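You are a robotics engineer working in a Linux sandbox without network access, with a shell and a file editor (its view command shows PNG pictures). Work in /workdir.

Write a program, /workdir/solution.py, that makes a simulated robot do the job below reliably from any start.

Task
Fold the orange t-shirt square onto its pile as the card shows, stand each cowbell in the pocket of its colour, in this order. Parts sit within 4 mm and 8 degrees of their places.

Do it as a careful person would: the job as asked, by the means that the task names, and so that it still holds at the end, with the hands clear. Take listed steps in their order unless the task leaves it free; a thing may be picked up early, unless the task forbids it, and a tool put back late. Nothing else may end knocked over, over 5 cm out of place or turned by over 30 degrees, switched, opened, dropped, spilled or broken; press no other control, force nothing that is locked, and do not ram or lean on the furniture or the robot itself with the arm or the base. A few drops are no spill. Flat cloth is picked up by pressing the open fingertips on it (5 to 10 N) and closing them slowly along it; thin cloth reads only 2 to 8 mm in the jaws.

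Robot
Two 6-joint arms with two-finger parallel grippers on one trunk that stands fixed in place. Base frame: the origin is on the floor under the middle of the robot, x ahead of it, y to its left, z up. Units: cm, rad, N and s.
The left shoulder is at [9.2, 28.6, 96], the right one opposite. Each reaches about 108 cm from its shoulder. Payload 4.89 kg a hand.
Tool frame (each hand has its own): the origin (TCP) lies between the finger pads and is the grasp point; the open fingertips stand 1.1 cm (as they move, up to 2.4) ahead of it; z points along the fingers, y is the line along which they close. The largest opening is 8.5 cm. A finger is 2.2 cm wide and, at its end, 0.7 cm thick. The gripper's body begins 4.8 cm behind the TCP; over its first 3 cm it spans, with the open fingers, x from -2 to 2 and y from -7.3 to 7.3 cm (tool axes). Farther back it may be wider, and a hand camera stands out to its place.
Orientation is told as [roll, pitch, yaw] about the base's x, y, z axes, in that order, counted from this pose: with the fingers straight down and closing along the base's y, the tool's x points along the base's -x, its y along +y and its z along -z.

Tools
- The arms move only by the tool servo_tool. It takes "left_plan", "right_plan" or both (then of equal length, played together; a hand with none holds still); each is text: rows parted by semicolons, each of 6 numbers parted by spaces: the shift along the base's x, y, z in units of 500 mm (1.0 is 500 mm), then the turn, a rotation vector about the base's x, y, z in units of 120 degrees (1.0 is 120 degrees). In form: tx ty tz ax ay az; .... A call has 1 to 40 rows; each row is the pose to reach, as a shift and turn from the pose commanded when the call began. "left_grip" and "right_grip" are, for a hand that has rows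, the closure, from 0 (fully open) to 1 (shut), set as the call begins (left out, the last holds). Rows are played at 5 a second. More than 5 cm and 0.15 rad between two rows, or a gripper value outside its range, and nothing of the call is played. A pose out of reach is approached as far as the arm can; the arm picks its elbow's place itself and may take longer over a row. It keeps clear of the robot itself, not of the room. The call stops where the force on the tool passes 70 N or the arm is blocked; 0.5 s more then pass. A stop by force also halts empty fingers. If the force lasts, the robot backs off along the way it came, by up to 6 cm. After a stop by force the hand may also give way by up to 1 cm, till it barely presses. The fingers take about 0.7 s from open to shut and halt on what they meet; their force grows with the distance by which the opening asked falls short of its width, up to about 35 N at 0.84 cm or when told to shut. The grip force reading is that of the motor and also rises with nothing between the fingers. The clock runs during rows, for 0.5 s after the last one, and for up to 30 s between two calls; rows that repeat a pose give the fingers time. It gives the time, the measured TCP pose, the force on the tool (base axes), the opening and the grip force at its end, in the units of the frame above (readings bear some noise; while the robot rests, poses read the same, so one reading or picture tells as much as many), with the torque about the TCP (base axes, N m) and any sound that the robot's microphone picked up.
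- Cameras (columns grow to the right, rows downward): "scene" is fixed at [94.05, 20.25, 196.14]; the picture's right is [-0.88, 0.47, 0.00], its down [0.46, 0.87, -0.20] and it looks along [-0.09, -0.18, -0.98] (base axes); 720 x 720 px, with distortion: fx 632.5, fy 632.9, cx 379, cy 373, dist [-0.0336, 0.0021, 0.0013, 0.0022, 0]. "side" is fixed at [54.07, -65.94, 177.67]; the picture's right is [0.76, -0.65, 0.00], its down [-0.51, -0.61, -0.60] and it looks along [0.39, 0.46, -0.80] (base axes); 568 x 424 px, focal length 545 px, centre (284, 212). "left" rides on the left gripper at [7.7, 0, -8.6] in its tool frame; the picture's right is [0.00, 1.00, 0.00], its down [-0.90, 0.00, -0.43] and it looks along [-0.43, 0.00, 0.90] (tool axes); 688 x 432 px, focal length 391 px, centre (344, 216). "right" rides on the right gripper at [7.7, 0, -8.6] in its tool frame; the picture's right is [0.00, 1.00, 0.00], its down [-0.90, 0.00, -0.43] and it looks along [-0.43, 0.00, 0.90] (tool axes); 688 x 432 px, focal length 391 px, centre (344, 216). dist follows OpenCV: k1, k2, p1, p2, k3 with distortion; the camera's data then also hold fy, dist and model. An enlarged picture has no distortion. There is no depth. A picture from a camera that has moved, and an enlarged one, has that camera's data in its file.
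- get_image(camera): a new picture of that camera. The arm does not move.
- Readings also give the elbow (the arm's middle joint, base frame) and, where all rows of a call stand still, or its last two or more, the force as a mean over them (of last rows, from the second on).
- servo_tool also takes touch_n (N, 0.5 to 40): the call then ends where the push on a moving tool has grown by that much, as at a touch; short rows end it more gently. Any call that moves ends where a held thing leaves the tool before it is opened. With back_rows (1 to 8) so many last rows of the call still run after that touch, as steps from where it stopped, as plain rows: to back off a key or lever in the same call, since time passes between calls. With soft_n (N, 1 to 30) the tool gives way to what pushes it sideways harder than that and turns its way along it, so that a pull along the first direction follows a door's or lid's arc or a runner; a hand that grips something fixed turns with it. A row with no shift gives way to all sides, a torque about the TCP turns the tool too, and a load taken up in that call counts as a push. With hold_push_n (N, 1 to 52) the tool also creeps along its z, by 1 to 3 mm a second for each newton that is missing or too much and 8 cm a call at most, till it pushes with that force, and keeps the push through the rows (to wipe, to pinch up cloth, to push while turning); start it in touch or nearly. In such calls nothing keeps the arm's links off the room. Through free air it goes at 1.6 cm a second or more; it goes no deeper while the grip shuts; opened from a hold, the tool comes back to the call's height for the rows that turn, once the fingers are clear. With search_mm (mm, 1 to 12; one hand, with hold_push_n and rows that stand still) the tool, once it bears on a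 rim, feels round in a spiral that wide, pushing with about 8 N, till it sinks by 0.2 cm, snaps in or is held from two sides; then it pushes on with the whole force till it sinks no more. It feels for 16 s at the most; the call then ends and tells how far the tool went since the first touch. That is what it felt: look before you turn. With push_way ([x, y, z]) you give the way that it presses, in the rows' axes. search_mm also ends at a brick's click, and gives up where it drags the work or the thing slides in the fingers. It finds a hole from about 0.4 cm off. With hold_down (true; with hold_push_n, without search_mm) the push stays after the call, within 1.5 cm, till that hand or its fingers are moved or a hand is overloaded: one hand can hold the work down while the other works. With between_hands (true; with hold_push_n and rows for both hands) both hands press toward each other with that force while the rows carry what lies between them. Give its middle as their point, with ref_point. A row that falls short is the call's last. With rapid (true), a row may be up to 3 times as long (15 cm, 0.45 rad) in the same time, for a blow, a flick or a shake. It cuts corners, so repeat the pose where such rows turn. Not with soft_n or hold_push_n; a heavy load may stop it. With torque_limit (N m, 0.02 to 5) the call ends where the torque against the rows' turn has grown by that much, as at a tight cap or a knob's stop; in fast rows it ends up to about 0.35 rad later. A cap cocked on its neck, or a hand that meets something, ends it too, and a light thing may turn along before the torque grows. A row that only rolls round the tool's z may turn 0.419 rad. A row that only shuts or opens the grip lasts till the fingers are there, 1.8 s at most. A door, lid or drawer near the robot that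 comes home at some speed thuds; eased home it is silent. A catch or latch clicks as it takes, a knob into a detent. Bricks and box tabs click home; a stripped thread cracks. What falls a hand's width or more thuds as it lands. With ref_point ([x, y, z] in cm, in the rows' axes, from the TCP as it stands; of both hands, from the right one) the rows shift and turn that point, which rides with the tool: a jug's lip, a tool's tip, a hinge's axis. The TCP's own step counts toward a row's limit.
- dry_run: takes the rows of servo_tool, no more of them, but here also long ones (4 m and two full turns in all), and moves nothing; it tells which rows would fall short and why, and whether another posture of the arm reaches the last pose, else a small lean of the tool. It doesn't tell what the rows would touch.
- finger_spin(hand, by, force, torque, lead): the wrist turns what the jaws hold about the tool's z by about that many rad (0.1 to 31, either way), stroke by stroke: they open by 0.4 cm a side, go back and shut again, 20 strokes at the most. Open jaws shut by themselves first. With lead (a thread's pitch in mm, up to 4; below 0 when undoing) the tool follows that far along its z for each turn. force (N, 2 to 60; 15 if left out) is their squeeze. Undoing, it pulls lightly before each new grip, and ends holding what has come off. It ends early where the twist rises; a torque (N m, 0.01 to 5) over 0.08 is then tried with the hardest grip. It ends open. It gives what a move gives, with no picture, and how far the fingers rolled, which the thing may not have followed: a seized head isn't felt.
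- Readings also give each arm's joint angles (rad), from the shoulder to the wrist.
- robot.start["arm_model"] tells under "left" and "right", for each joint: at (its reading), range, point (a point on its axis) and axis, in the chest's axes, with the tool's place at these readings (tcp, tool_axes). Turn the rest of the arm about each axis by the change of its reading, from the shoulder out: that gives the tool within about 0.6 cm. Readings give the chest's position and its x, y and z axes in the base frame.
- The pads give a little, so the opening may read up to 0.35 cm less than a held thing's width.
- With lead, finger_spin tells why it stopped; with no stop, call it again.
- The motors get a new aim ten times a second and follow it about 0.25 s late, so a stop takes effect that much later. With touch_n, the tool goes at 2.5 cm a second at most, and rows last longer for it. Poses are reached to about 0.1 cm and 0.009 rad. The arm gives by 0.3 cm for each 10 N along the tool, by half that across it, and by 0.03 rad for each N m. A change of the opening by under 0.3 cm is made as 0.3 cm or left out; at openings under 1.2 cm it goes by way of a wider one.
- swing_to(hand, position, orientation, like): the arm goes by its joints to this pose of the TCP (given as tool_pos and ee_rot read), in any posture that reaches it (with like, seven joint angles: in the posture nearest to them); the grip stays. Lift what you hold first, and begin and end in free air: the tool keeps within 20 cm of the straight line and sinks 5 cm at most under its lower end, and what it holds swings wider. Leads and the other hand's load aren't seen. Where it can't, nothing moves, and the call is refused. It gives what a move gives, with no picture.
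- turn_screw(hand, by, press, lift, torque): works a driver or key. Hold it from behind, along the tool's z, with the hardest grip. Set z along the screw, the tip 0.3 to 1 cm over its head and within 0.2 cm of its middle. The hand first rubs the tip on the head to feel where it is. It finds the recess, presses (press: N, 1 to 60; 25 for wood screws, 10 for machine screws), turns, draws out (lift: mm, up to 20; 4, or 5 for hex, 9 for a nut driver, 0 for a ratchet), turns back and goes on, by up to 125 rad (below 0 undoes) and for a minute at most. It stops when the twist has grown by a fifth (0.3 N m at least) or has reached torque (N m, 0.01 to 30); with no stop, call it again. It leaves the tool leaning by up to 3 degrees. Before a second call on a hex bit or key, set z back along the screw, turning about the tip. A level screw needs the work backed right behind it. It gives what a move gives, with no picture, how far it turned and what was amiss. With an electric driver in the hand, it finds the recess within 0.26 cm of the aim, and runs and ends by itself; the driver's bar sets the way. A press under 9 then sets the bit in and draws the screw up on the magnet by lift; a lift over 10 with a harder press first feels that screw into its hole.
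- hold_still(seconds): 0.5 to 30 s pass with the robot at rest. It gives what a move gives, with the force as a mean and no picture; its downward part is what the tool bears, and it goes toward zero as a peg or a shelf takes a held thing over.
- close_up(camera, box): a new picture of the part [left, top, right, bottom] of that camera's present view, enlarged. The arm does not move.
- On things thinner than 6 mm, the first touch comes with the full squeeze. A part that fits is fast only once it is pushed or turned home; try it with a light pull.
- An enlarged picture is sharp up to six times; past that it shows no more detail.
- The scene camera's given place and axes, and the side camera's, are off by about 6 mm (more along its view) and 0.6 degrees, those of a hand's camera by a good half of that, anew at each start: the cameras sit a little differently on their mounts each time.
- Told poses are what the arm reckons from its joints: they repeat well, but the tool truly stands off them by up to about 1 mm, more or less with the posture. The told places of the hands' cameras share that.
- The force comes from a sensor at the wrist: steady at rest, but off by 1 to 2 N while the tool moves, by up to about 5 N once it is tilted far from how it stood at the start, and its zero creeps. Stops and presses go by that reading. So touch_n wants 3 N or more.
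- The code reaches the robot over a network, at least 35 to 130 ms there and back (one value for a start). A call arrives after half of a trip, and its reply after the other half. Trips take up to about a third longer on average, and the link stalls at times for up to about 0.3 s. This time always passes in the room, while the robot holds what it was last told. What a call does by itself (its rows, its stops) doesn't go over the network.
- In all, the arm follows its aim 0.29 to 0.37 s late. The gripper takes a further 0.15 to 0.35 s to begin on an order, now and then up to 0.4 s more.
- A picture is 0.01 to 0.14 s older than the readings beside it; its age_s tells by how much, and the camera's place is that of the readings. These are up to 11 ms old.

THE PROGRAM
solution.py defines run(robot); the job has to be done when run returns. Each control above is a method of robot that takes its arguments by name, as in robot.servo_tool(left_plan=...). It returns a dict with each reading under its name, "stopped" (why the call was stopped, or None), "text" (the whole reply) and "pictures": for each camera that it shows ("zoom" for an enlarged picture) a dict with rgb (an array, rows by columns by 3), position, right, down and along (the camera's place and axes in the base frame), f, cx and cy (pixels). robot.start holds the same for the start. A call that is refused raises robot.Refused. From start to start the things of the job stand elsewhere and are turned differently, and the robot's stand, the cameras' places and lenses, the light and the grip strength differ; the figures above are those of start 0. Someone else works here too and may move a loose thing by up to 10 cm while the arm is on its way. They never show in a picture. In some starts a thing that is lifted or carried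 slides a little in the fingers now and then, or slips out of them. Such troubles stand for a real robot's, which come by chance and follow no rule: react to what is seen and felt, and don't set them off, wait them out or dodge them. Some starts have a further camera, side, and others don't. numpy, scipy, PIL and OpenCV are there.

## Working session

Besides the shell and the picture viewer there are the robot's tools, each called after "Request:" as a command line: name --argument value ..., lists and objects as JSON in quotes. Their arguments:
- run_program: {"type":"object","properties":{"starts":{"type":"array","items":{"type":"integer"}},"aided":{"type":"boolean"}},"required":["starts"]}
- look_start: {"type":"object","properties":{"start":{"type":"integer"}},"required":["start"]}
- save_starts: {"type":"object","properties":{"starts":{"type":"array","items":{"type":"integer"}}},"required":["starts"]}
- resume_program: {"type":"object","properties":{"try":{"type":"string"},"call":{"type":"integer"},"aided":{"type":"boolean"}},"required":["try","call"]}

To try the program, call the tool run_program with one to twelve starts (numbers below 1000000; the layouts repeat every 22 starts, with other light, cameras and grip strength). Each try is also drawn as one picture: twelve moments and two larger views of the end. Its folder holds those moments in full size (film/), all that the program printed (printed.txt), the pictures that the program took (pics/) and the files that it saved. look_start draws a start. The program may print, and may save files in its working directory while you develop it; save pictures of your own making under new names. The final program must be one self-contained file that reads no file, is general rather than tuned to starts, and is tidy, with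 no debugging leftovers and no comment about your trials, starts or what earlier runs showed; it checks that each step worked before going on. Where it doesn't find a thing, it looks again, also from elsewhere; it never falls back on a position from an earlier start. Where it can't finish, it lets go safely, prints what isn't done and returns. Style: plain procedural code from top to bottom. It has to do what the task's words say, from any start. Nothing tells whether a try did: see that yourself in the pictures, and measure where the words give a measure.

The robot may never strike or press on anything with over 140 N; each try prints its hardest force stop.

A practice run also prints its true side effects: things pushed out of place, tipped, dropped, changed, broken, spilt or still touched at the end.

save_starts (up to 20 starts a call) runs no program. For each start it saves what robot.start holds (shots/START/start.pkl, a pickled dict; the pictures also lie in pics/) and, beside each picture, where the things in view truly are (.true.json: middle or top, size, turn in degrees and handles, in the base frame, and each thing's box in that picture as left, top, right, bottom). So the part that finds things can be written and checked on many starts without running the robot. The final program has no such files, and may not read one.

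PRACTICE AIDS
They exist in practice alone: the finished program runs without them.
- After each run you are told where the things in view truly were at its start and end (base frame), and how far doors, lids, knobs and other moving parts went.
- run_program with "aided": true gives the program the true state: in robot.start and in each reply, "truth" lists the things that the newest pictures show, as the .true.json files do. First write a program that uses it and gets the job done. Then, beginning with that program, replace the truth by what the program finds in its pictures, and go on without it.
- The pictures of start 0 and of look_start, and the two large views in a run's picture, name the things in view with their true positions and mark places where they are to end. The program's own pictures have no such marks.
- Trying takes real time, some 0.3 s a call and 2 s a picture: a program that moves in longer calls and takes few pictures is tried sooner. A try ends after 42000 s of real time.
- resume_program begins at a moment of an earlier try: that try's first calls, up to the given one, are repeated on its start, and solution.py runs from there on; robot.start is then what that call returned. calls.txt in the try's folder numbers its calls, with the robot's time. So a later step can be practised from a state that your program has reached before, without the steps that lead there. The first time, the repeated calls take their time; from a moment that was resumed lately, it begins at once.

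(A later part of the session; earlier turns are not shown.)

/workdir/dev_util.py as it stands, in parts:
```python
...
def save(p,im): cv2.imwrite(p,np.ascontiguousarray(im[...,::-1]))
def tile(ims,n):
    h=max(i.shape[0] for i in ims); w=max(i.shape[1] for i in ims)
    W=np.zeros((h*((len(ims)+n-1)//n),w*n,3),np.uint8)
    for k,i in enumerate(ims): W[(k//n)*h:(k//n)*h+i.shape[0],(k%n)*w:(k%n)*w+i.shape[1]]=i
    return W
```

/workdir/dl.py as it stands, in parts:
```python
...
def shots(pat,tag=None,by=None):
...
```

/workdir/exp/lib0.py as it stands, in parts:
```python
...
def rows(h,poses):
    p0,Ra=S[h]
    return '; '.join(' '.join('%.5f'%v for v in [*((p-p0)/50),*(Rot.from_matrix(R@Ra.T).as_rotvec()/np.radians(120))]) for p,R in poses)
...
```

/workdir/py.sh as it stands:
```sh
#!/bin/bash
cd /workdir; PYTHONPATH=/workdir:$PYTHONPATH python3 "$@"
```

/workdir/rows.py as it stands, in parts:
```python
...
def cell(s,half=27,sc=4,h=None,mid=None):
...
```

```bash
cd /workdir && ls runs/024_start1796; grep -n -i -E '70|force' runs/024_start1796/calls.txt | grep -i stop | cut -c1-260 | head -30; sed -n 34,46p runs/024_start1796/log.txt | cut -c1-260; cat src/z_dev.py
```

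```text
calls.txt
film
film.png
log.txt
pics
printed.txt
shots.pkl
solution.py
FREE silver True
027 travel<look<survey t=69.0 real=144   | l [9.4, -24.0, 42.1] F[-0.5, -0.8, -0.1] w8.52 g0 | r [-52.9, -100.8, 28.3] F[0.3, 0.4, 0.5] w8.52 g0
SURVEY board [15.86, -20.47] 0.8 gol[34.3, -14.6] sil[40.4, -20.4] red[12.3, -44.6] gre[5.8, -18.6] blu[20.9, -43.2] seated 0
029 travel<pick_bell<carry_bell t=75.8 real=160   | l [12.2, -44.6, 11.0] F[-0.1, -0.1, -0.1] w8.52 g0 | r [-52.9, -100.8, 28.3] F[-0.1, 0.0, 0.2] w8.52 g0
031 pick_bell<carry_bell<set_aside t=78.3 real=166   | l [12.4, -44.6, 7.9] F[-0.7, -0.7, 0.5] w4.08 g0
032 pick_bell<carry_bell<set_aside t=81.7 real=171   | l [12.4, -44.6, 1.9] F[-0.5, -0.5, 0.2] w4.08 g0
033 set_fingers<pick_bell<carry_bell t=83.6 real=176   | l [12.4, -44.6, 1.7] F[-0.4, -0.5, 0.6] w2.35 g27
PICK red ('left', 0, 2.5, [42.0, -44.5])
034 carry_bell<set_aside<free_bell t=88.2 real=188 STOP stopped in row 20 (left hand): the force on the to  | l [34.6, -37.5, 4.3] F[-1.6, -0.7, 3.2] w0.41 g24
035 carry_bell<set_aside<free_bell t=91.4 real=199 STOP stopped in row 13 (left hand): the held thing left  | l [16.1, -37.6, 5.9] F[-0.2, -0.1, -0.3] w0.00 g19
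036 set_fingers<let_go_of_bell<carry_bell t=93.3 real=202   | l [16.1, -37.6, 6.0] F[0.2, 0.1, -0.4] w3.60 g0
037 let_go_of_bell<carry_bell<set_aside t=95.0 real=206   | l [16.1, -37.6, 17.1] F[-0.1, -0.7, -0.3] w3.60 g0
CARRIED red False {}

# ================================================================ dev only
import os, sys, time, pickle, traceback, builtins
LOG = open('log.txt', 'a')
DEV = {'n': 0, 't0': time.time(), 'shots': [], 'truth': {}, 'img': 0}
def log(*a):
    LOG.write(' '.join(str(np.round(x, 2).tolist()) if isinstance(x, (np.ndarray, float, np.floating)) else str(x) for x in a) + '\n'); LOG.flush()
def print(*a):
    log('PRINT', *a); builtins.print(*a)
def which(): return int(os.getcwd().split('start')[-1].split('_')[0])
def callers():
    f = sys._getframe(2); out = []
    while f:
        n = f.f_code.co_name
        if n in ('run', 'run_core'): break
        if n not in ('call', 'play', 'move', 'move_through', '<genexpr>', '<dictcomp>', '<listcomp>', '<lambda>', 'take', 'take_core', 'wrapped'): out.append(n)
        f = f.f_back
    return '<'.join(out[:3])
def note_truth(r):
    t = r.get('truth')
    if t:
        if isinstance(t, dict): t = t['things']
        DEV['last_truth'] = t
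        for x in t:
            n = x['name']
            if 'folded' in n: n = 'pile%d' % (x['centre'][2] > 76)
            DEV['truth'][n] = x
def tf(p): return (state['axes'].T @ (np.array([p[0], p[1], p[2] if len(p) > 2 else 74.]) - state['origin']))
def true(name):
    t = DEV['truth'][name]; return tf(t['centre']), t.get('yaw', 0) - bearing(state['axes'][:, 0]), t.get('tilt', 0)
class Proxy:
    def __init__(s, r): s.r = r; s.start = r.start; s.Refused = r.Refused; note_truth(r.start)
    def __getattr__(s, name):
        def call(**k):
            try: r = getattr(s.r, name)(**k)
            except s.r.Refused as e:
                log('REFUSED', callers(), str(e)[:300])
                if 'push_way' not in k: raise
                del k['push_way']; r = getattr(s.r, name)(**k)
            DEV['n'] += 1; note_truth(r)
            if name in ('servo_tool', 'hold_still'):
                keep = state['reply']; state['reply'] = r
                hs = [h for h in HANDS if h + '_plan' in k] or HANDS
                extra = [l[:140] for l in r['text'].splitlines() if any(w in l for w in ('reach', 'clear', 'short', 'sound', 'body', 'heard'))]
                log('%03d' % DEV['n'], callers(), 't=%.1f' % r['time'], 'real=%d' % (time.time() - DEV['t0']), ('STOP ' + str(r['stopped'])[:50]) if r['stopped'] else '', extra or '',
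                    *['| %s %s F%s w%.2f g%.0f' % (h[0], np.round(tips_of(measured(h), min(8.5, max(0, opening(h)))), 1).tolist(), np.round(r[h + '_contact_force'], 1).tolist(), opening(h), r[h + '_finger_force']) for h in hs])
                state['reply'] = keep
            return r
        return call
take_core = take
def take(camera, *a, **k):
    shot = take_core(camera, *a, **k) if camera in HANDS else in_table_frame(state['robot'].get_image(camera=camera)['pictures'][camera], camera); DEV['shot'] = shot
    DEV['shots'].append(dict(n=DEV['n'], by=callers(), tag=DEV.get('tag'), shot={k: v for k, v in shot.items() if k != 'rgb'}, truth=dict(DEV['truth']), origin=state['origin'], axes=state['axes'],
                             tint=dict(state['tint']), mount=dict(state['mount']), reply={k: v for k, v in state['reply'].items() if k not in ('pictures', 'truth', 'text')}))
    pickle.dump(DEV['shots'], open('shots.pkl', 'wb'))
    return shot
def draw(name, view, marks=(), lines=()):
    o = view['rgb'].copy(); p0 = view['places'][0, 0]; sc = view['scale']
    P = lambda q: (int(round((q[1] - p0[1]) * sc)), int(round((q[0] - p0[0]) * sc)))
    for L in lines:
        cv2.polylines(o, [np.array([P(q) for q in L], np.int32)], True, (0, 255, 0), 1)
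    for q in marks: cv2.circle(o, P(q), 3, (255, 0, 255), -1)
    o = np.ascontiguousarray(o[::-1, ::-1]); H, W = o.shape[:2]
    for g in range(-150, 100, 5):
        u, v = W - 1 - P((g, g))[0], H - 1 - P((g, g))[1]
        cv2.line(o, (u, H - 7), (u, H), (255, 255, 255), 1); cv2.line(o, (0, v), (7, v), (255, 255, 255), 1)
        if g % 10 == 0: cv2.putText(o, str(g), (u - 10, H - 10), 0, 0.35, (255, 255, 255), 1); cv2.putText(o, str(g), (9, v + 4), 0, 0.35, (255, 255, 255), 1)
    DEV['img'] += 1; cv2.imwrite('s%02d_%s.jpg' % (DEV['img'], name), o[..., ::-1])
```

```bash
cd /workdir && cat tmp/st2.py; ls -d runs/024*; ./py.sh tmp/st2.py '024*' 1774 1777 1763 1760
```

```text
from rows import *
pat=sys.argv[1]; keep=[int(x) for x in sys.argv[2].split(',')]; rows={}
for s in shots(pat):
    if s['start'] not in keep: continue
    by=s['by']
    if 'outline' in s and ('fold_far' in by or 'fold_in_half' in by):
        c=cell(s,25,8); rows.setdefault(s['dir'],[]).append(c[50:340])
    if 'stack_outline' in by and len(rows[s['dir']])==2: rows[s['dir']].append(cv2.resize(cell(s,16,12,5.0),(290,290)))
save('/workdir/tmp/a.jpg',tile([np.hstack(r) for r in rows.values()],1))
runs/024_start1760
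runs/024_start1763
runs/024_start1768
runs/024_start1771
runs/024_start1772
runs/024_start1773
runs/024_start1774
runs/024_start1776
runs/024_start1777
runs/024_start1793
runs/024_start1796
runs/024_start1798
```

View /workdir/tmp/a.jpg

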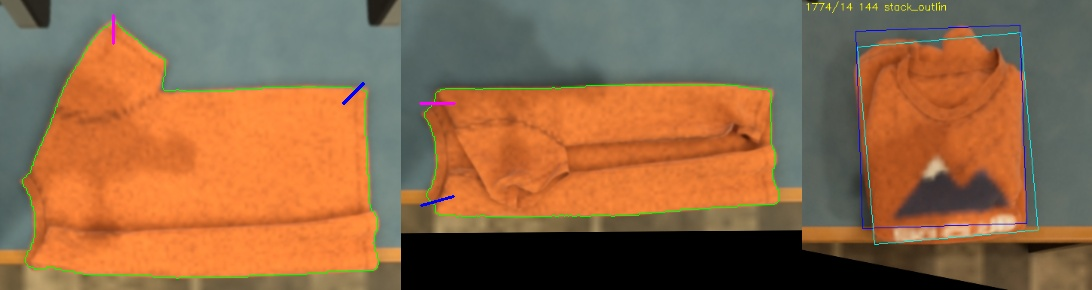

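```bash
cd /workdir && ./py.sh tmp/st2.py '024*' 1774,1777,1763,1760,1768
```

```text
(no output)
```

View /workdir/tmp/a.jpg

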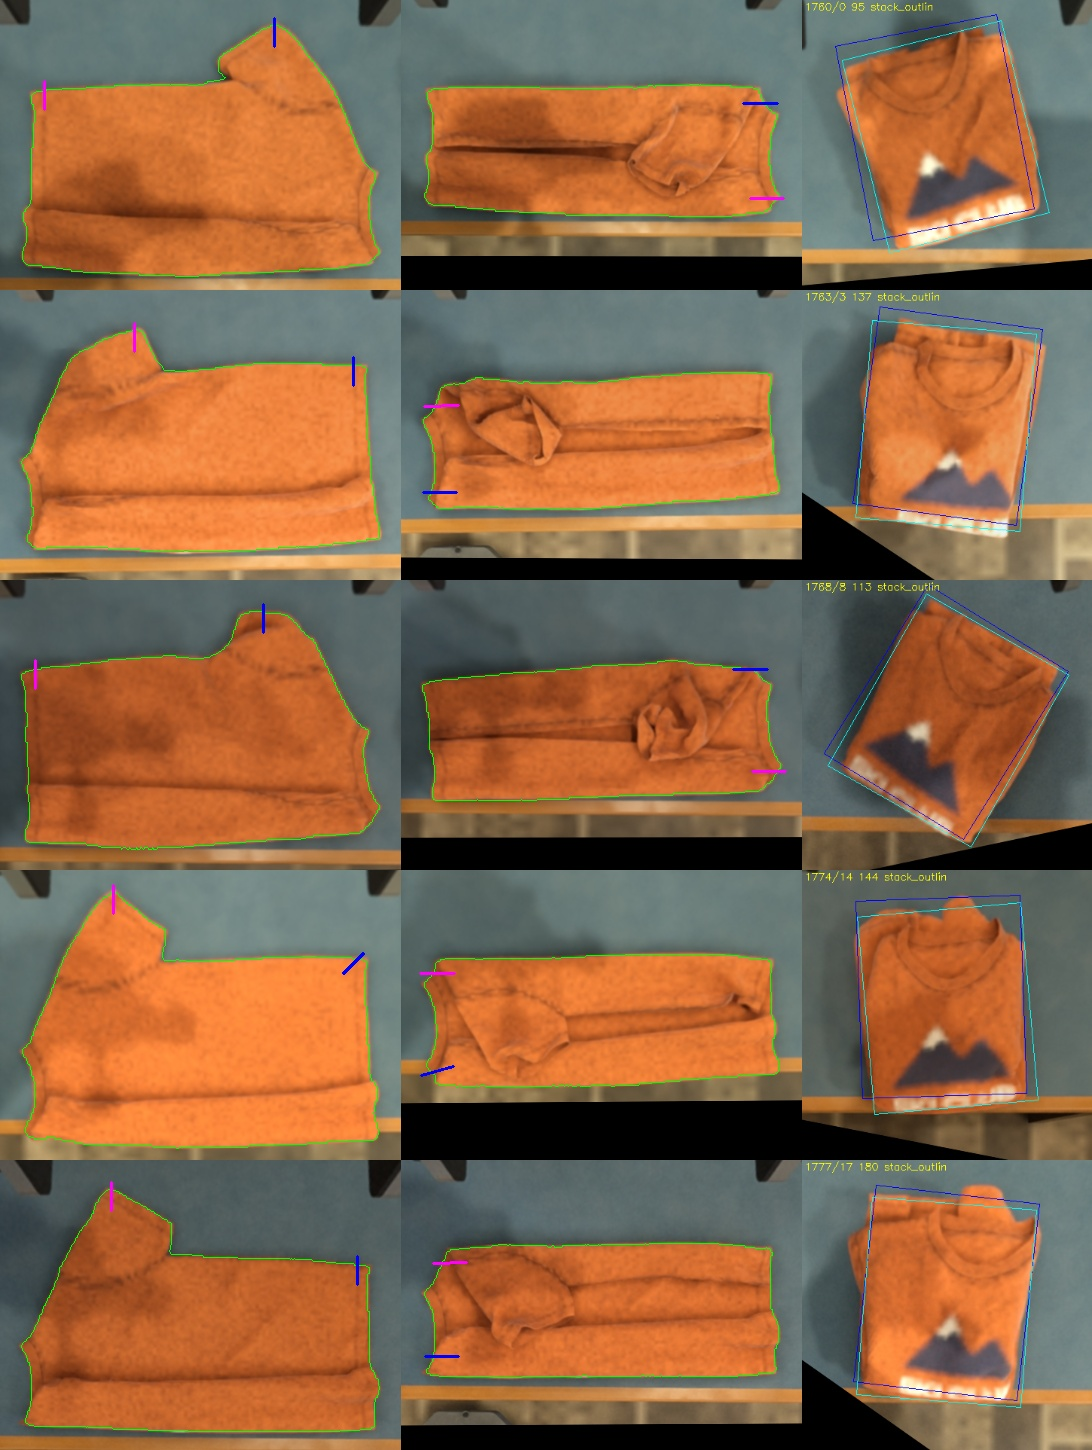

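```bash
cd /workdir && cat tmp/rows.py; cat tmp/v23.py; cat > tmp/tg.py <<'E'
from rows import *
pat=sys.argv[1]; keep=[int(x) for x in sys.argv[2].split(',')]; rows={}
for s in shots(pat):
    if s['start'] not in keep: continue
    by=s['by']; r=rows.setdefault(s['dir'],{})
    if 'see_packet' in by: r['a']=cv2.resize(cell(s,15,14,2.0),(400,400))
    if 'stack_outline' in by and 'b' not in r: r['b']=cv2.resize(cell(s,16,14,5.0),(400,400))
    if s.get('tag')=='peek': r['c']=cv2.resize(s['rgb'] if 'rgb' in s else s['shot']['rgb'],(637,400))
save('/workdir/tmp/a.jpg',tile([np.hstack([r['a'],r['b'],r['c']]) for r in rows.values()],1))
E
./py.sh tmp/tg.py '024*' 1774,1777,1773,1796
```

```text
from rows import *
pat=sys.argv[1]; rows={}
for s in shots(pat):
    by=s['by']; r=rows.setdefault(s['dir'],{})
    if 'see_packet' in by and 'outline' in s and 'p' not in r: r['p']=cell(s,16,7)
    if 'overhang' in by or ('stack_outline' in by and 'push_pile' not in by and 'a' not in r):
        r['b' if 'a' in r else 'a']=cell(s,16,7,5.0)
    if s['tag']=='peek': r['k']=cv2.resize(s['shot']['rgb'][30:290,170:520],(303,225))
out=[]
for r in rows.values():
    if 'a' in r:
        cs=[r['p'],r['a'],r.get('b',r['a']*0),r['k']]; h=cs[0].shape[0]
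        out.append(np.hstack([cv2.resize(c,(c.shape[1],h)) for c in cs]))
lo,hi=int(sys.argv[2]),int(sys.argv[3])
save('/workdir/tmp/a.jpg',tile(out[lo:hi],1))cat: tmp/rows.py: No such file or directory
```

View /workdir/tmp/a.jpg

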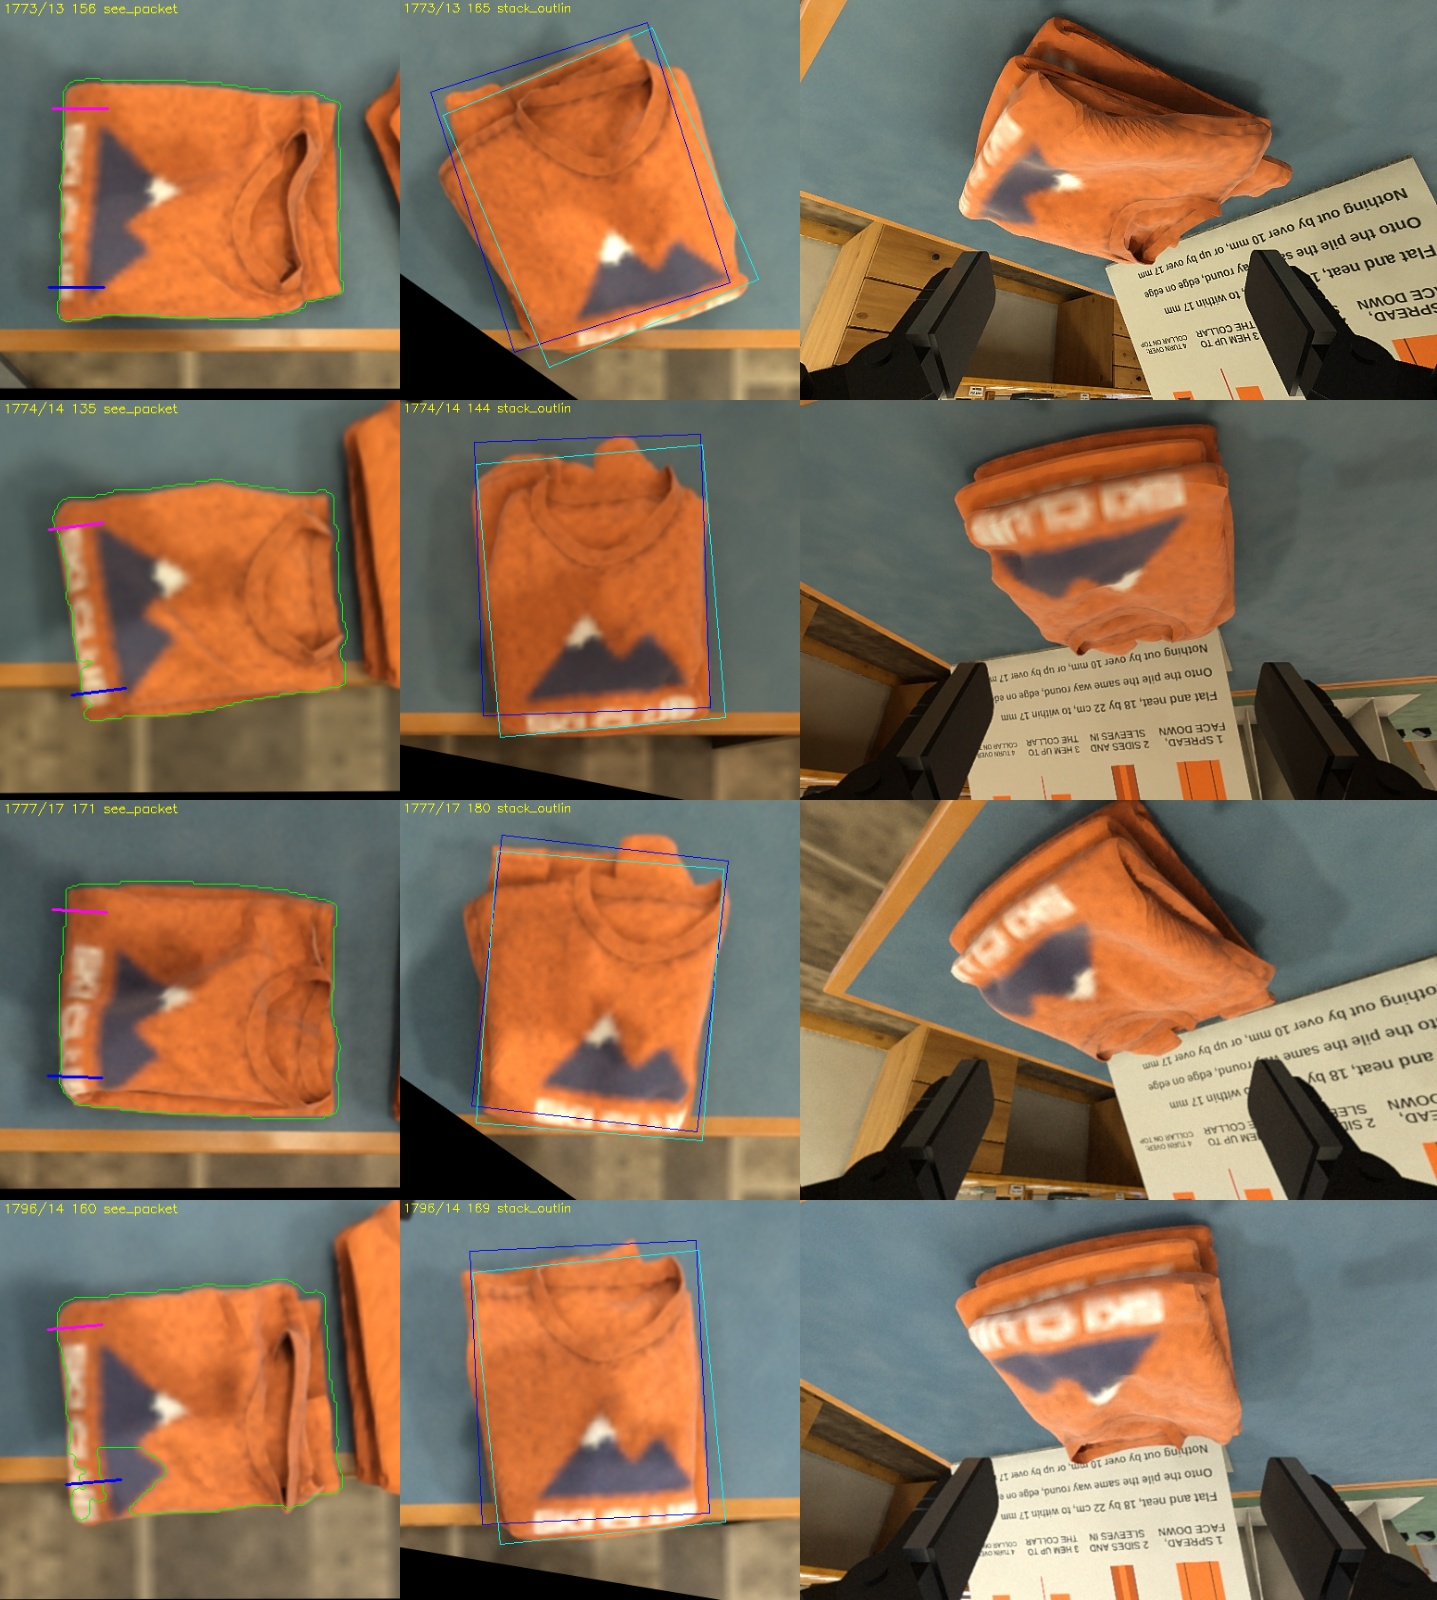

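```bash
cd /workdir && cat py.sh; find . -name rows.py | head; cat $(find . -name rows.py | head -1); cat src/c_find.py
```

```text
#!/bin/bash
cd /workdir; PYTHONPATH=/workdir:$PYTHONPATH python3 "$@"
./rows.py
"""montage of cloth stages: python3 rows.py 'runpattern' [scale] -> tmp/a.jpg"""
from dl import *
G=core('a_base.py','b_see.py','c_find.py'); g=type('g',(),G); st=G['state']
def setup2(s):
    st.clear(); st.update(origin=s['origin'],axes=s['axes'],reply=s['reply'],tint=dict(s['tint']),mount=dict(s['mount'])); g.set_frame(s['origin'][:2],g.bearing(s['axes'][:,0])); return s['shot']
def centre(sh):
    d=sh['along']+(-0.19)*sh['down']*1.0; d=sh['along']*np.cos(.148)-sh['down']*np.sin(.148); return (sh['position']-d*sh['position'][2]/d[2])[:2]
def cell(s,half=27,sc=4,h=None,mid=None):
    sh=setup2(s); a=s.get('args'); o=s.get('outline')
    if mid is None: mid=(o.max(0)+o.min(0))/2 if o is not None else centre(sh)
    if h is None: h=a[2] if a else 4.1
    v=g.plan_view(sh,mid,half,h,sc); im=v['rgb'].copy(); p0=v['places'][0,0]
    P=lambda q:np.round((np.asarray(q)[...,1::-1]-p0[::-1])*sc).astype(np.int32)
    if o is not None and OUT: cv2.polylines(im,[P(o)],True,(0,255,0),1)
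    for hand,p,R,w in s.get('marks',[]):
        y=R[:2,1]/np.linalg.norm(R[:2,1]); cv2.line(im,tuple(P(p-y*w/2).tolist()),tuple(P(p+y*w/2).tolist()),(255,0,255) if hand=='left' else (0,0,255),2)
    for n,c in (('pile0',(0,0,255)),('pile1',(0,255,255))):
        if n in s['truth'] and o is None:
            t=tru(s,n); cv2.polylines(im,[P(g.box(t[0][:2],t[1]+90,np.array([10.95,9.1]),0))],True,c,1)
    return label(im[::-1,::-1],'%d/%d %d %s'%(s['start'],s['start']%22,s['n'],s['by'].split('<')[1 if s['by'].startswith('look<') and not s['by'].startswith('look<look') else -1][:12]))
OUT='-n' not in sys.argv
if __name__=='__main__':
    A=[a for a in sys.argv[1:] if a[0]!='-']; sc=float(A[1]) if len(A)>1 else 4; only=A[2].split(',') if len(A)>2 else None; half=float(A[3]) if len(A)>3 else 27; rows={}
    for s in shots(A[0]):
        by=s['by']
        if (only and any(w in by for w in only)) or (not only and ('outline' in s or any(w in by for w in('overhang','find_pile')) or by=='look')): rows.setdefault(s['dir'],[]).append(cell(s,half,sc))
    if only: out=tile([c for r in rows.values() for c in r],int(A[4]) if len(A)>4 else 6)
    else:
        n=max(map(len,rows.values())); out=tile([c for r in rows.values() for c in r+[r[0]*0]*(n-len(r))],n)
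    save('/workdir/tmp/a.jpg',out)


def on_table(places, margin=0.0):
    middle = np.array([TABLE_DEPTH, -TABLE_WIDTH]) / 2
    return to_rectangle(places, middle, 0.0, np.abs(middle)) < -margin


def nearest_colour(chroma, names):
    """For each chroma, the index of the name that it resembles most."""
    return np.linalg.norm(chroma[..., None, :] - np.array([CHROMA[name] for name in names]), axis=-1).argmin(-1)


def spanned(shot, points):
    """The part of a picture that these points span."""
    mask = np.zeros(shot["rgb"].shape[:2], np.uint8)
    cv2.fillConvexPoly(mask, cv2.convexHull(pixels(shot, points).astype(np.int32)), 1)
    return mask > 0


def chroma_in(shot, mask):
    rgb = shot["rgb"][mask] + 3.0
    return np.log(rgb[:, ::2] / rgb[:, 1:2]) - state["tint"][shot["camera"]]


def main_chroma(chroma):
    """The colour of a set of pixels. The palest of them, the glare, don't count."""
    vivid = chroma[np.argsort(-np.linalg.norm(chroma, axis=1))[:len(chroma) // 2 + 1]]
    return np.median(vivid, 0) if len(vivid) else np.zeros(2)


# ---------------------------------------------------------------- finding the board

def box(middle, yaw, half, height):
    corners = np.array([(1, 1), (-1, 1), (-1, -1), (1, -1)]) * half @ about_z(yaw)[:2, :2].T + middle
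    return np.column_stack([corners, np.full(4, height)])


def pocket_place(board, index):
    return board[0] + (index - 2) * POCKET_PITCH * heading(board[1] + 90)


def board_outline(place, yaw):
    lines = [box(place, yaw, BOARD_HALF, POCKET_FLOOR)]
    for index in range(5):
        lines += [box(pocket_place((place, yaw), index), yaw, half, POCKET_RIM) for half in ((2.4, 1.79), (2.0, 1.42))]
    return np.vstack([pieces(line, True, 0.5) for line in lines])


def fit_board(shot, board, span):
    """The board's middle and yaw (across its length) near a guess, or None."""
    score, place, yaw = best_fit(shot, board_outline, board[0], board[1] + np.arange(-3, 4) * 2.0, span, 0.2)
    return (place, yaw) if score > 0.33 else None


def spot_board(shot):
    """Searches a picture for the board, a bar that is not coloured like the table. Also tells whether both its ends show."""
    view = plan_view(shot, (30, -45), (40, 55), 2.0, 2)
    odd = (view["seen"] & on_table(view["places"], -1) & (np.linalg.norm(view["chroma"], axis=-1) > 0.22)).astype(np.float32)
    window = grid(16, 0.5)[:, 1::-1].reshape(65, 65, 2)
    best = (0.0,)
    for yaw in range(0, 180, 5):
        gap = to_rectangle(window, np.zeros(2), yaw, BOARD_HALF)
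        inside, around = gap < -0.3, (gap > 0.5) & (gap < 2.5)
        scores = cv2.filter2D(odd, -1, (inside / inside.sum() - around / around.sum()).astype(np.float32))
        if scores.max() > best[0]:
            best = scores.max(), view["places"].reshape(-1, 2)[scores.argmax()], yaw
    board = fit_board(shot, best[1:], 2.0) if best[0] > 0.5 else None
    return board, board is not None and view["seen"][to_rectangle(view["places"], *board, BOARD_HALF + (0, 3)) < 0].mean() > 0.96


def pocket_colours(shot, board):
    """The pockets' colours along the board, or None unless they are the five of the bells."""
    floors = [spanned(shot, box(pocket_place(board, index), board[1], (1.5, 1.0), 2.1)) for index in range(5)]
    names = [COLOURS[nearest_colour(main_chroma(chroma_in(shot, floor)), COLOURS)] for floor in floors]
    return names if len(set(names)) == 5 else None


# ---------------------------------------------------------------- finding the bells

def bell_rings():
    """Points on the bell's mouth, shoulder and crown; x is its long side and z runs up to its loop."""
    angles = np.radians(np.arange(0, 360, 15))
    oval = np.column_stack([np.sign(part) * np.abs(part) ** 0.59 for part in (np.cos(angles), np.sin(angles))] + [np.ones(24)])
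    return np.vstack([oval * ring for ring in ((1.81, 1.25, 0.0), (1.42, 0.99, 4.0), (1.24, 0.88, 4.4))])


BELL_BODY = bell_rings()
BELL_LOOP = np.array([(-0.86, 0, 4.5), (-0.86, 0, 5.52), (-0.61, 0, 5.77), (0.61, 0, 5.77), (0.86, 0, 5.52), (0.86, 0, 4.5)])
# A bell rests on its mouth, its broad side or its narrow side: for each, its turn and the height of its mouth's middle.
RESTS = [(Rotation.from_euler("zy", angles, degrees=True).as_matrix(), height)
         for angles, height in (((0, 0), 0.0), ((90, 94), 1.25), ((0, 96), 1.81))]


def bell_pose(place, yaw, floor=0.0, rest=0):
    """The pose of the middle of the mouth of a bell that rests at this place."""
    turn = about_z(yaw) @ RESTS[rest][0]
    return np.array([*(place - 2.95 * turn[:2, 2]), floor + RESTS[rest][1]]), turn


def bell_place(pose):
    return pose[0][:2] + 2.95 * pose[1][:2, 2]


def rest_of(pose):
    return int(np.argmax(np.abs(pose[1][2, ::-1])))


def floor_of(pose):
    return pose[0][2] - RESTS[rest_of(pose)][1]


def stands(pose):
    return rest_of(pose) == 0


def bell_outline(shot, pose):
    body, loop = (points @ pose[1].T + pose[0] for points in (BELL_BODY, BELL_LOOP))
    hull = cv2.convexHull(pixels(shot, body).astype(np.float32), returnPoints=False)[:, 0]
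    wire = pieces(loop)
    across = np.cross(wire[:, 1] - wire[:, 0], wire[:, 0] - shot["position"])
    across = 0.15 * (across / np.linalg.norm(across, axis=1, keepdims=True))[:, None]
    crown = [pieces(body[-24:], True)] if stands(pose) else []
    return np.vstack([pieces(body[hull], True), wire + across, wire - across, *crown])


def shows_bell(shot, pose, colour):
    """Whether a bell's outline lies within the picture and is filled with this colour. Silver has to glint, against the table or the board."""
    core, body, halo = (spanned(shot, ((BELL_BODY - 2.2 * UP) * size + 2.2 * UP) @ pose[1].T + pose[0]) for size in (0.75, 1.15, 1.6))
    if not core.any() or body[[0, -1]].any() or body[:, [0, -1]].any():
        return False
    inside, around = chroma_in(shot, core), halo & ~body
    filled = np.mean(nearest_colour(inside, CHROMA) == COLOURS.index(colour))
    if colour != "silver":
        return filled > 0.3 and nearest_colour(main_chroma(inside), CHROMA) == COLOURS.index(colour)
    ground = (np.linalg.norm(chroma_in(shot, around), axis=1) < 0.2) | spanned(shot, box(*state["board"], BOARD_HALF, POCKET_FLOOR))[around]
    return filled > 0.6 and ground.mean() > 0.4 and np.log(shot["rgb"][core] + 3.0).mean(1).std() > 0.2


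def fit_resting(shot, place, span, floor, rest):
    score, place, yaw = best_fit(shot, lambda at, yaw: bell_outline(shot, bell_pose(at, yaw, floor, rest)),
                                 place, np.arange(0, 360 if rest else 180, 15.0), span, 0.2)
    return score, bell_pose(place, yaw, floor, rest)


def fit_bell(shot, place, span, floor=0.0, before=0):
    """The score and pose of the bell that fits best near a place; in doubt it rests as it did before."""
    fits = [fit_resting(shot, place, span, floor, rest) for rest in range(len(RESTS))]
    return max(fits, key=lambda fit: fit[0] * (1.0 if rest_of(fit[1]) == before else 0.85))


def spot_bell(shot, colour, middle):
    """Searches the table round a place for a bell: tries its outline on each patch of its colour, and on the board if it has gone astray."""
    view = plan_view(shot, middle, (30, 40), 2.2, 4)
    free = ~grown(~view["seen"], 5) & on_table(view["places"], -1) & (to_rectangle(view["places"], *state["board"], BOARD_HALF) > 0.6)
    patches = nearest_colour(view["chroma"], CHROMA) == COLOURS.index(colour)
    if colour == "silver":
        ground = cv2.medianBlur((view["light"] * 40).astype(np.uint8), 31) / 40
        patches &= ~grown(opened(~patches, 3), 5)
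        patches &= (np.abs(view["light"] - ground) > 0.25) | (view["chroma"][..., 0] > 0.13)
    patches = opened(patches & free, 2)
    density = cv2.GaussianBlur(patches.astype(np.float32), (0, 0), 6)
    seeds = [(view["places"][patch][density[patch].argmax()], 2.2, 0.0) for patch in blobs(grown(patches, 3), 18)[:5]]
    if colour in state["astray"]:
        seeds += [(pocket_place(state["board"], index), 3.0, POCKET_RIM - 0.3) for index in range(5)]
    before = rest_of(state["bells"][colour]) if colour in state["bells"] else 0
    fits = [fit_bell(shot, *seed, before) for seed in seeds]
    # The bell's own pocket has its colour and much of its outline, so a fit there counts for less.
    fits = [(score - 0.08 * (np.linalg.norm(bell_place(pose) - pocket_pose(colour)[0][:2]) < 2), pose)
            for score, pose in fits if score > 0.34 and shows_bell(shot, pose, colour)]
    return max(fits, key=lambda fit: fit[0], default=(0.0, None))


# ---------------------------------------------------------------- finding cloth

def cloth_mask(view):
    """Where a view shows orange cloth, its print included."""
    red, blue, scale = view["chroma"][..., 0], view["chroma"][..., 1], view["scale"]
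    inland = on_table(view["behind"], TABLE_RIM + 0.7) & view["seen"]
    warm = (red > 0.42) & (blue < -0.3) & (inland | (red + blue / 3 > 0.4))
    orange = opened(warm & view["seen"] & (nearest_colour(view["chroma"], ("cloth", "gold", "red")) == 0), 0.5 * scale)
    if orange.any():
        pale = (red > 0.25) & (red + blue > 0.04) & (view["light"] > np.median(view["light"][orange]) + 0.3)
        orange |= opened(pale, 0.4 * scale) & grown(orange, 6 * scale)
    gaps = ~grown(~grown(orange, 5 * scale), 5 * scale)
    printed = (np.linalg.norm(view["chroma"], axis=-1) > 0.17) & inland
    return opened(orange | opened(gaps & printed, 0.5 * scale), 0.5 * scale)


def outline_of(view, mask):
    contour = max(cv2.findContours(mask.astype(np.uint8), cv2.RETR_EXTERNAL, cv2.CHAIN_APPROX_NONE)[0], key=len)[:, 0]
    return view["places"][contour[:, 1], contour[:, 0]]


def rectangle_of(outline, near_yaw=0.0):
    """The smallest rectangle round an outline as middle, yaw and half sizes; of its four yaws, the nearest."""
    yaw = near_yaw + wrap(cv2.minAreaRect(outline.astype(np.float32))[2] - near_yaw, 90)
    local = outline @ about_z(yaw)[:2, :2]
    return about_z(yaw)[:2, :2] @ (local.max(0) + local.min(0)) / 2, yaw, np.ptp(local, axis=0) / 2


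def cloth_bodies(shot):
    """The outlines of the bulky pieces of cloth in a picture, largest first."""
    view = plan_view(shot, (21, -75), (24, 48), 3.0, 3)
    mask = cloth_mask(view)
    for hole in blobs(~mask, 1)[1:]:
        mask |= hole
    return [outline_of(view, part) for part in blobs(opened(mask, 9 * 3), 120 * 9)]


def shirt_outline(shot, middle, half, height):
    """The outline of the loose shirt, or None."""
    view = plan_view(shot, middle, half, height, 6)
    places = view["places"]
    apart = (to_rectangle(places, *state["pile"]) > 0.8) & (to_rectangle(places, *state["board"], BOARD_HALF) > 1.0)
    parts = blobs(opened(cloth_mask(view) & apart, 7), 150 * 36)
    return outline_of(view, parts[0]) if parts else None


def heap_axis(outline):
    """The bearing across the heap from the corner of the sleeve that sticks out beside its deepest notch."""
    hull = np.sort(cv2.convexHull(outline.astype(np.float32), returnPoints=False)[:, 0])
    bays = [np.take(outline, range(a, b + 1), 0, mode="wrap") for a, b in zip(hull, [*hull[1:], hull[0] + len(outline)])]
    bay = max(bays, key=lambda points: to_segment(points, points[0], points[-1]).sum())
    middle = outline.mean(0)
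    sleeve = max(bay[0], bay[-1], key=lambda end: wrap(bearing(end - middle) - bearing(bay.mean(0) - middle)))
    return bearing(middle - sleeve)


def heap_ends(outline, axis):
    """The sleeve's corner and the tip opposite to it."""
    return outline[np.argmin(outline @ heading(axis - 15))], outline[np.argmax(outline @ heading(axis + 12))]


def pile_rectangle(shot, middle, height):
    """The pile's top as a rectangle whose yaw points from the print to the collar, or None."""
    view = plan_view(shot, middle, 26, height - 0.8, 5)
    mask = cloth_mask(view)
    if "packet" in state:
        mask &= to_rectangle(view["behind"], *state["packet"]) > 0.3
    for hole in blobs(~mask, 1)[1:]:
        mask |= hole
    parts = [rectangle_of(outline_of(view, part)) for part in blobs(opened(mask, 9 * 5), 250 * 25)]
    if not parts:
        return None
    middle, yaw, half = min(parts, key=lambda part: np.linalg.norm(part[0] - middle))
    inside = to_rectangle(view["places"], middle, yaw, half) < -1.5
    printed = view["places"][inside & (view["chroma"][..., 0] < 0.4)]
    yaws = yaw + np.array([0, 180]) + 90 * (half[1] > half[0])
    away = middle - printed.mean(0) if len(printed) else heading(0)
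    return middle, wrap(max(yaws, key=lambda angle: away @ heading(angle))), np.sort(half)[::-1]


# ---------------------------------------------------------------- surveys

def examine_bell(colour, place):
    """The pose of a bell that has fallen. From one side a standing bell can look like a lying one, so two views have to agree."""
    outward = bearing(place - state["shoulder"][nearer_hand(place)][:2])
    shots = [look(place, 30, 20, outward + turn) for turn in (-45, 45)]
    to_board = to_rectangle(place, *state["board"], BOARD_HALF)
    options = []
    for floor, rest in itertools.product([0.0] * int(to_board > -2) + [POCKET_RIM - 0.3] * int(to_board < 2), range(len(RESTS))):
        fits = [fit_resting(shot, place, 3.2, floor, rest) for shot in shots]
        scores = [score * (0.5 + 0.5 * shows_bell(shot, pose, colour)) for shot, (score, pose) in zip(shots, fits)]
        options.append((sum(scores) - 0.15 * min(2.0, np.linalg.norm(fits[0][1][0] - fits[1][1][0])), fits[np.argmax(scores)][1]))
    return max(options, key=lambda option: option[0])[1]


def survey(shot=None):
    """Finds the board and every bell that isn't in its pocket, from further viewpoints while one is missing or doubtful."""
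    views = [((16, -24), 54, 0.0), ((42, -24), 50, 0.0), ((18, -56), 50, None), ((10, -12), 36, None),
             ((10, -38), 36, None), ((30, -12), 36, None), ((30, -38), 36, None), ((22, -85), 50, None)]
    if state["astray"]:
        views.insert(1, (state["board"][0], 34, None))
    board, unsearched = None, []
    fits = {colour: (0.0, None) for colour in COLOURS if colour not in state["seated"]}
    for index, (place, distance, yaw) in enumerate(views):
        if index or shot is None:
            shot = look(place, distance, yaw=yaw)
        unsearched.append((shot, place))
        if board is None:
            board, whole = spot_board(shot)
            if not whole or "pockets" not in state and not pocket_colours(shot, board):
                if board is not None and index < 4:
                    views.insert(index + 1, (board[0], 44 + 3 * index, None))
                board = None
                continue
            note_board(shot, board)
        for (shot, place), colour in itertools.product(unsearched, fits):
            if fits[colour][0] < 0.43:
                fits[colour] = max(fits[colour], spot_bell(shot, colour, place), key=lambda fit: fit[0])
        unsearched = []
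        if all(score > 0.43 - 0.02 * index for score, _ in fits.values()):
            break
    if board is None:
        raise Trouble("the board with the pockets cannot be found")
    state["bells"] = {colour: pocket_pose(colour) for colour in state["seated"]}
    for colour, (_, pose) in fits.items():
        if pose is not None:
            state["bells"][colour] = examine_bell(colour, bell_place(pose)) if colour in state["astray"] else pose


def note_board(shot, board):
    """Keeps the board's pose, always counted from the same end, and on first sight its home and its pockets' colours."""
    if "pockets" in state:
        board = board[0], state["board"][1] + wrap(board[1] - state["board"][1], 180)
    else:
        state["pockets"], state["board's home"] = pocket_colours(shot, board), board
    state["board"] = board


def pocket_pose(colour):
    return bell_pose(pocket_place(state["board"], state["pockets"].index(colour)), state["board"][1], POCKET_FLOOR)


def survey_cloth():
    """Finds the pile and the loose shirt; the pile is the bigger of the two."""
    for place, distance in (((20, -80), 54), ((18, -70), 60), ((22, -95), 50)):
        bodies = cloth_bodies(look(place, distance, yaw=0.0, hand="right"))
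        if len(bodies) >= 2:
            state["pile"], state["heap"] = rectangle_of(bodies[0]), bodies[1]
            return
    raise Trouble("the shirt and its pile cannot be found")


def first_survey():
    """Finds the table, puts the frame on its corner as a hand's camera sees it, and finds the things."""
    if not find_table(state["robot"].start["pictures"]["scene"]):
        travel({})
        if not find_table(state["robot"].get_image(camera="scene")["pictures"]["scene"]):
            raise Trouble("the table cannot be found")
    shot = look((16, -24), 54, yaw=0.0)
    edges = table_edge(plan_view(shot, (0, -25), (7, 22)), 0), table_edge(plan_view(shot, (22, 0), (18, 7)), 1)
    shift = np.array([offset if length > 12 else 0.0 for offset, length in edges])
    shift_frame(shift)
    survey(dict(shot, position=shot["position"] - (*shift, 0)))
    survey_cloth()
```

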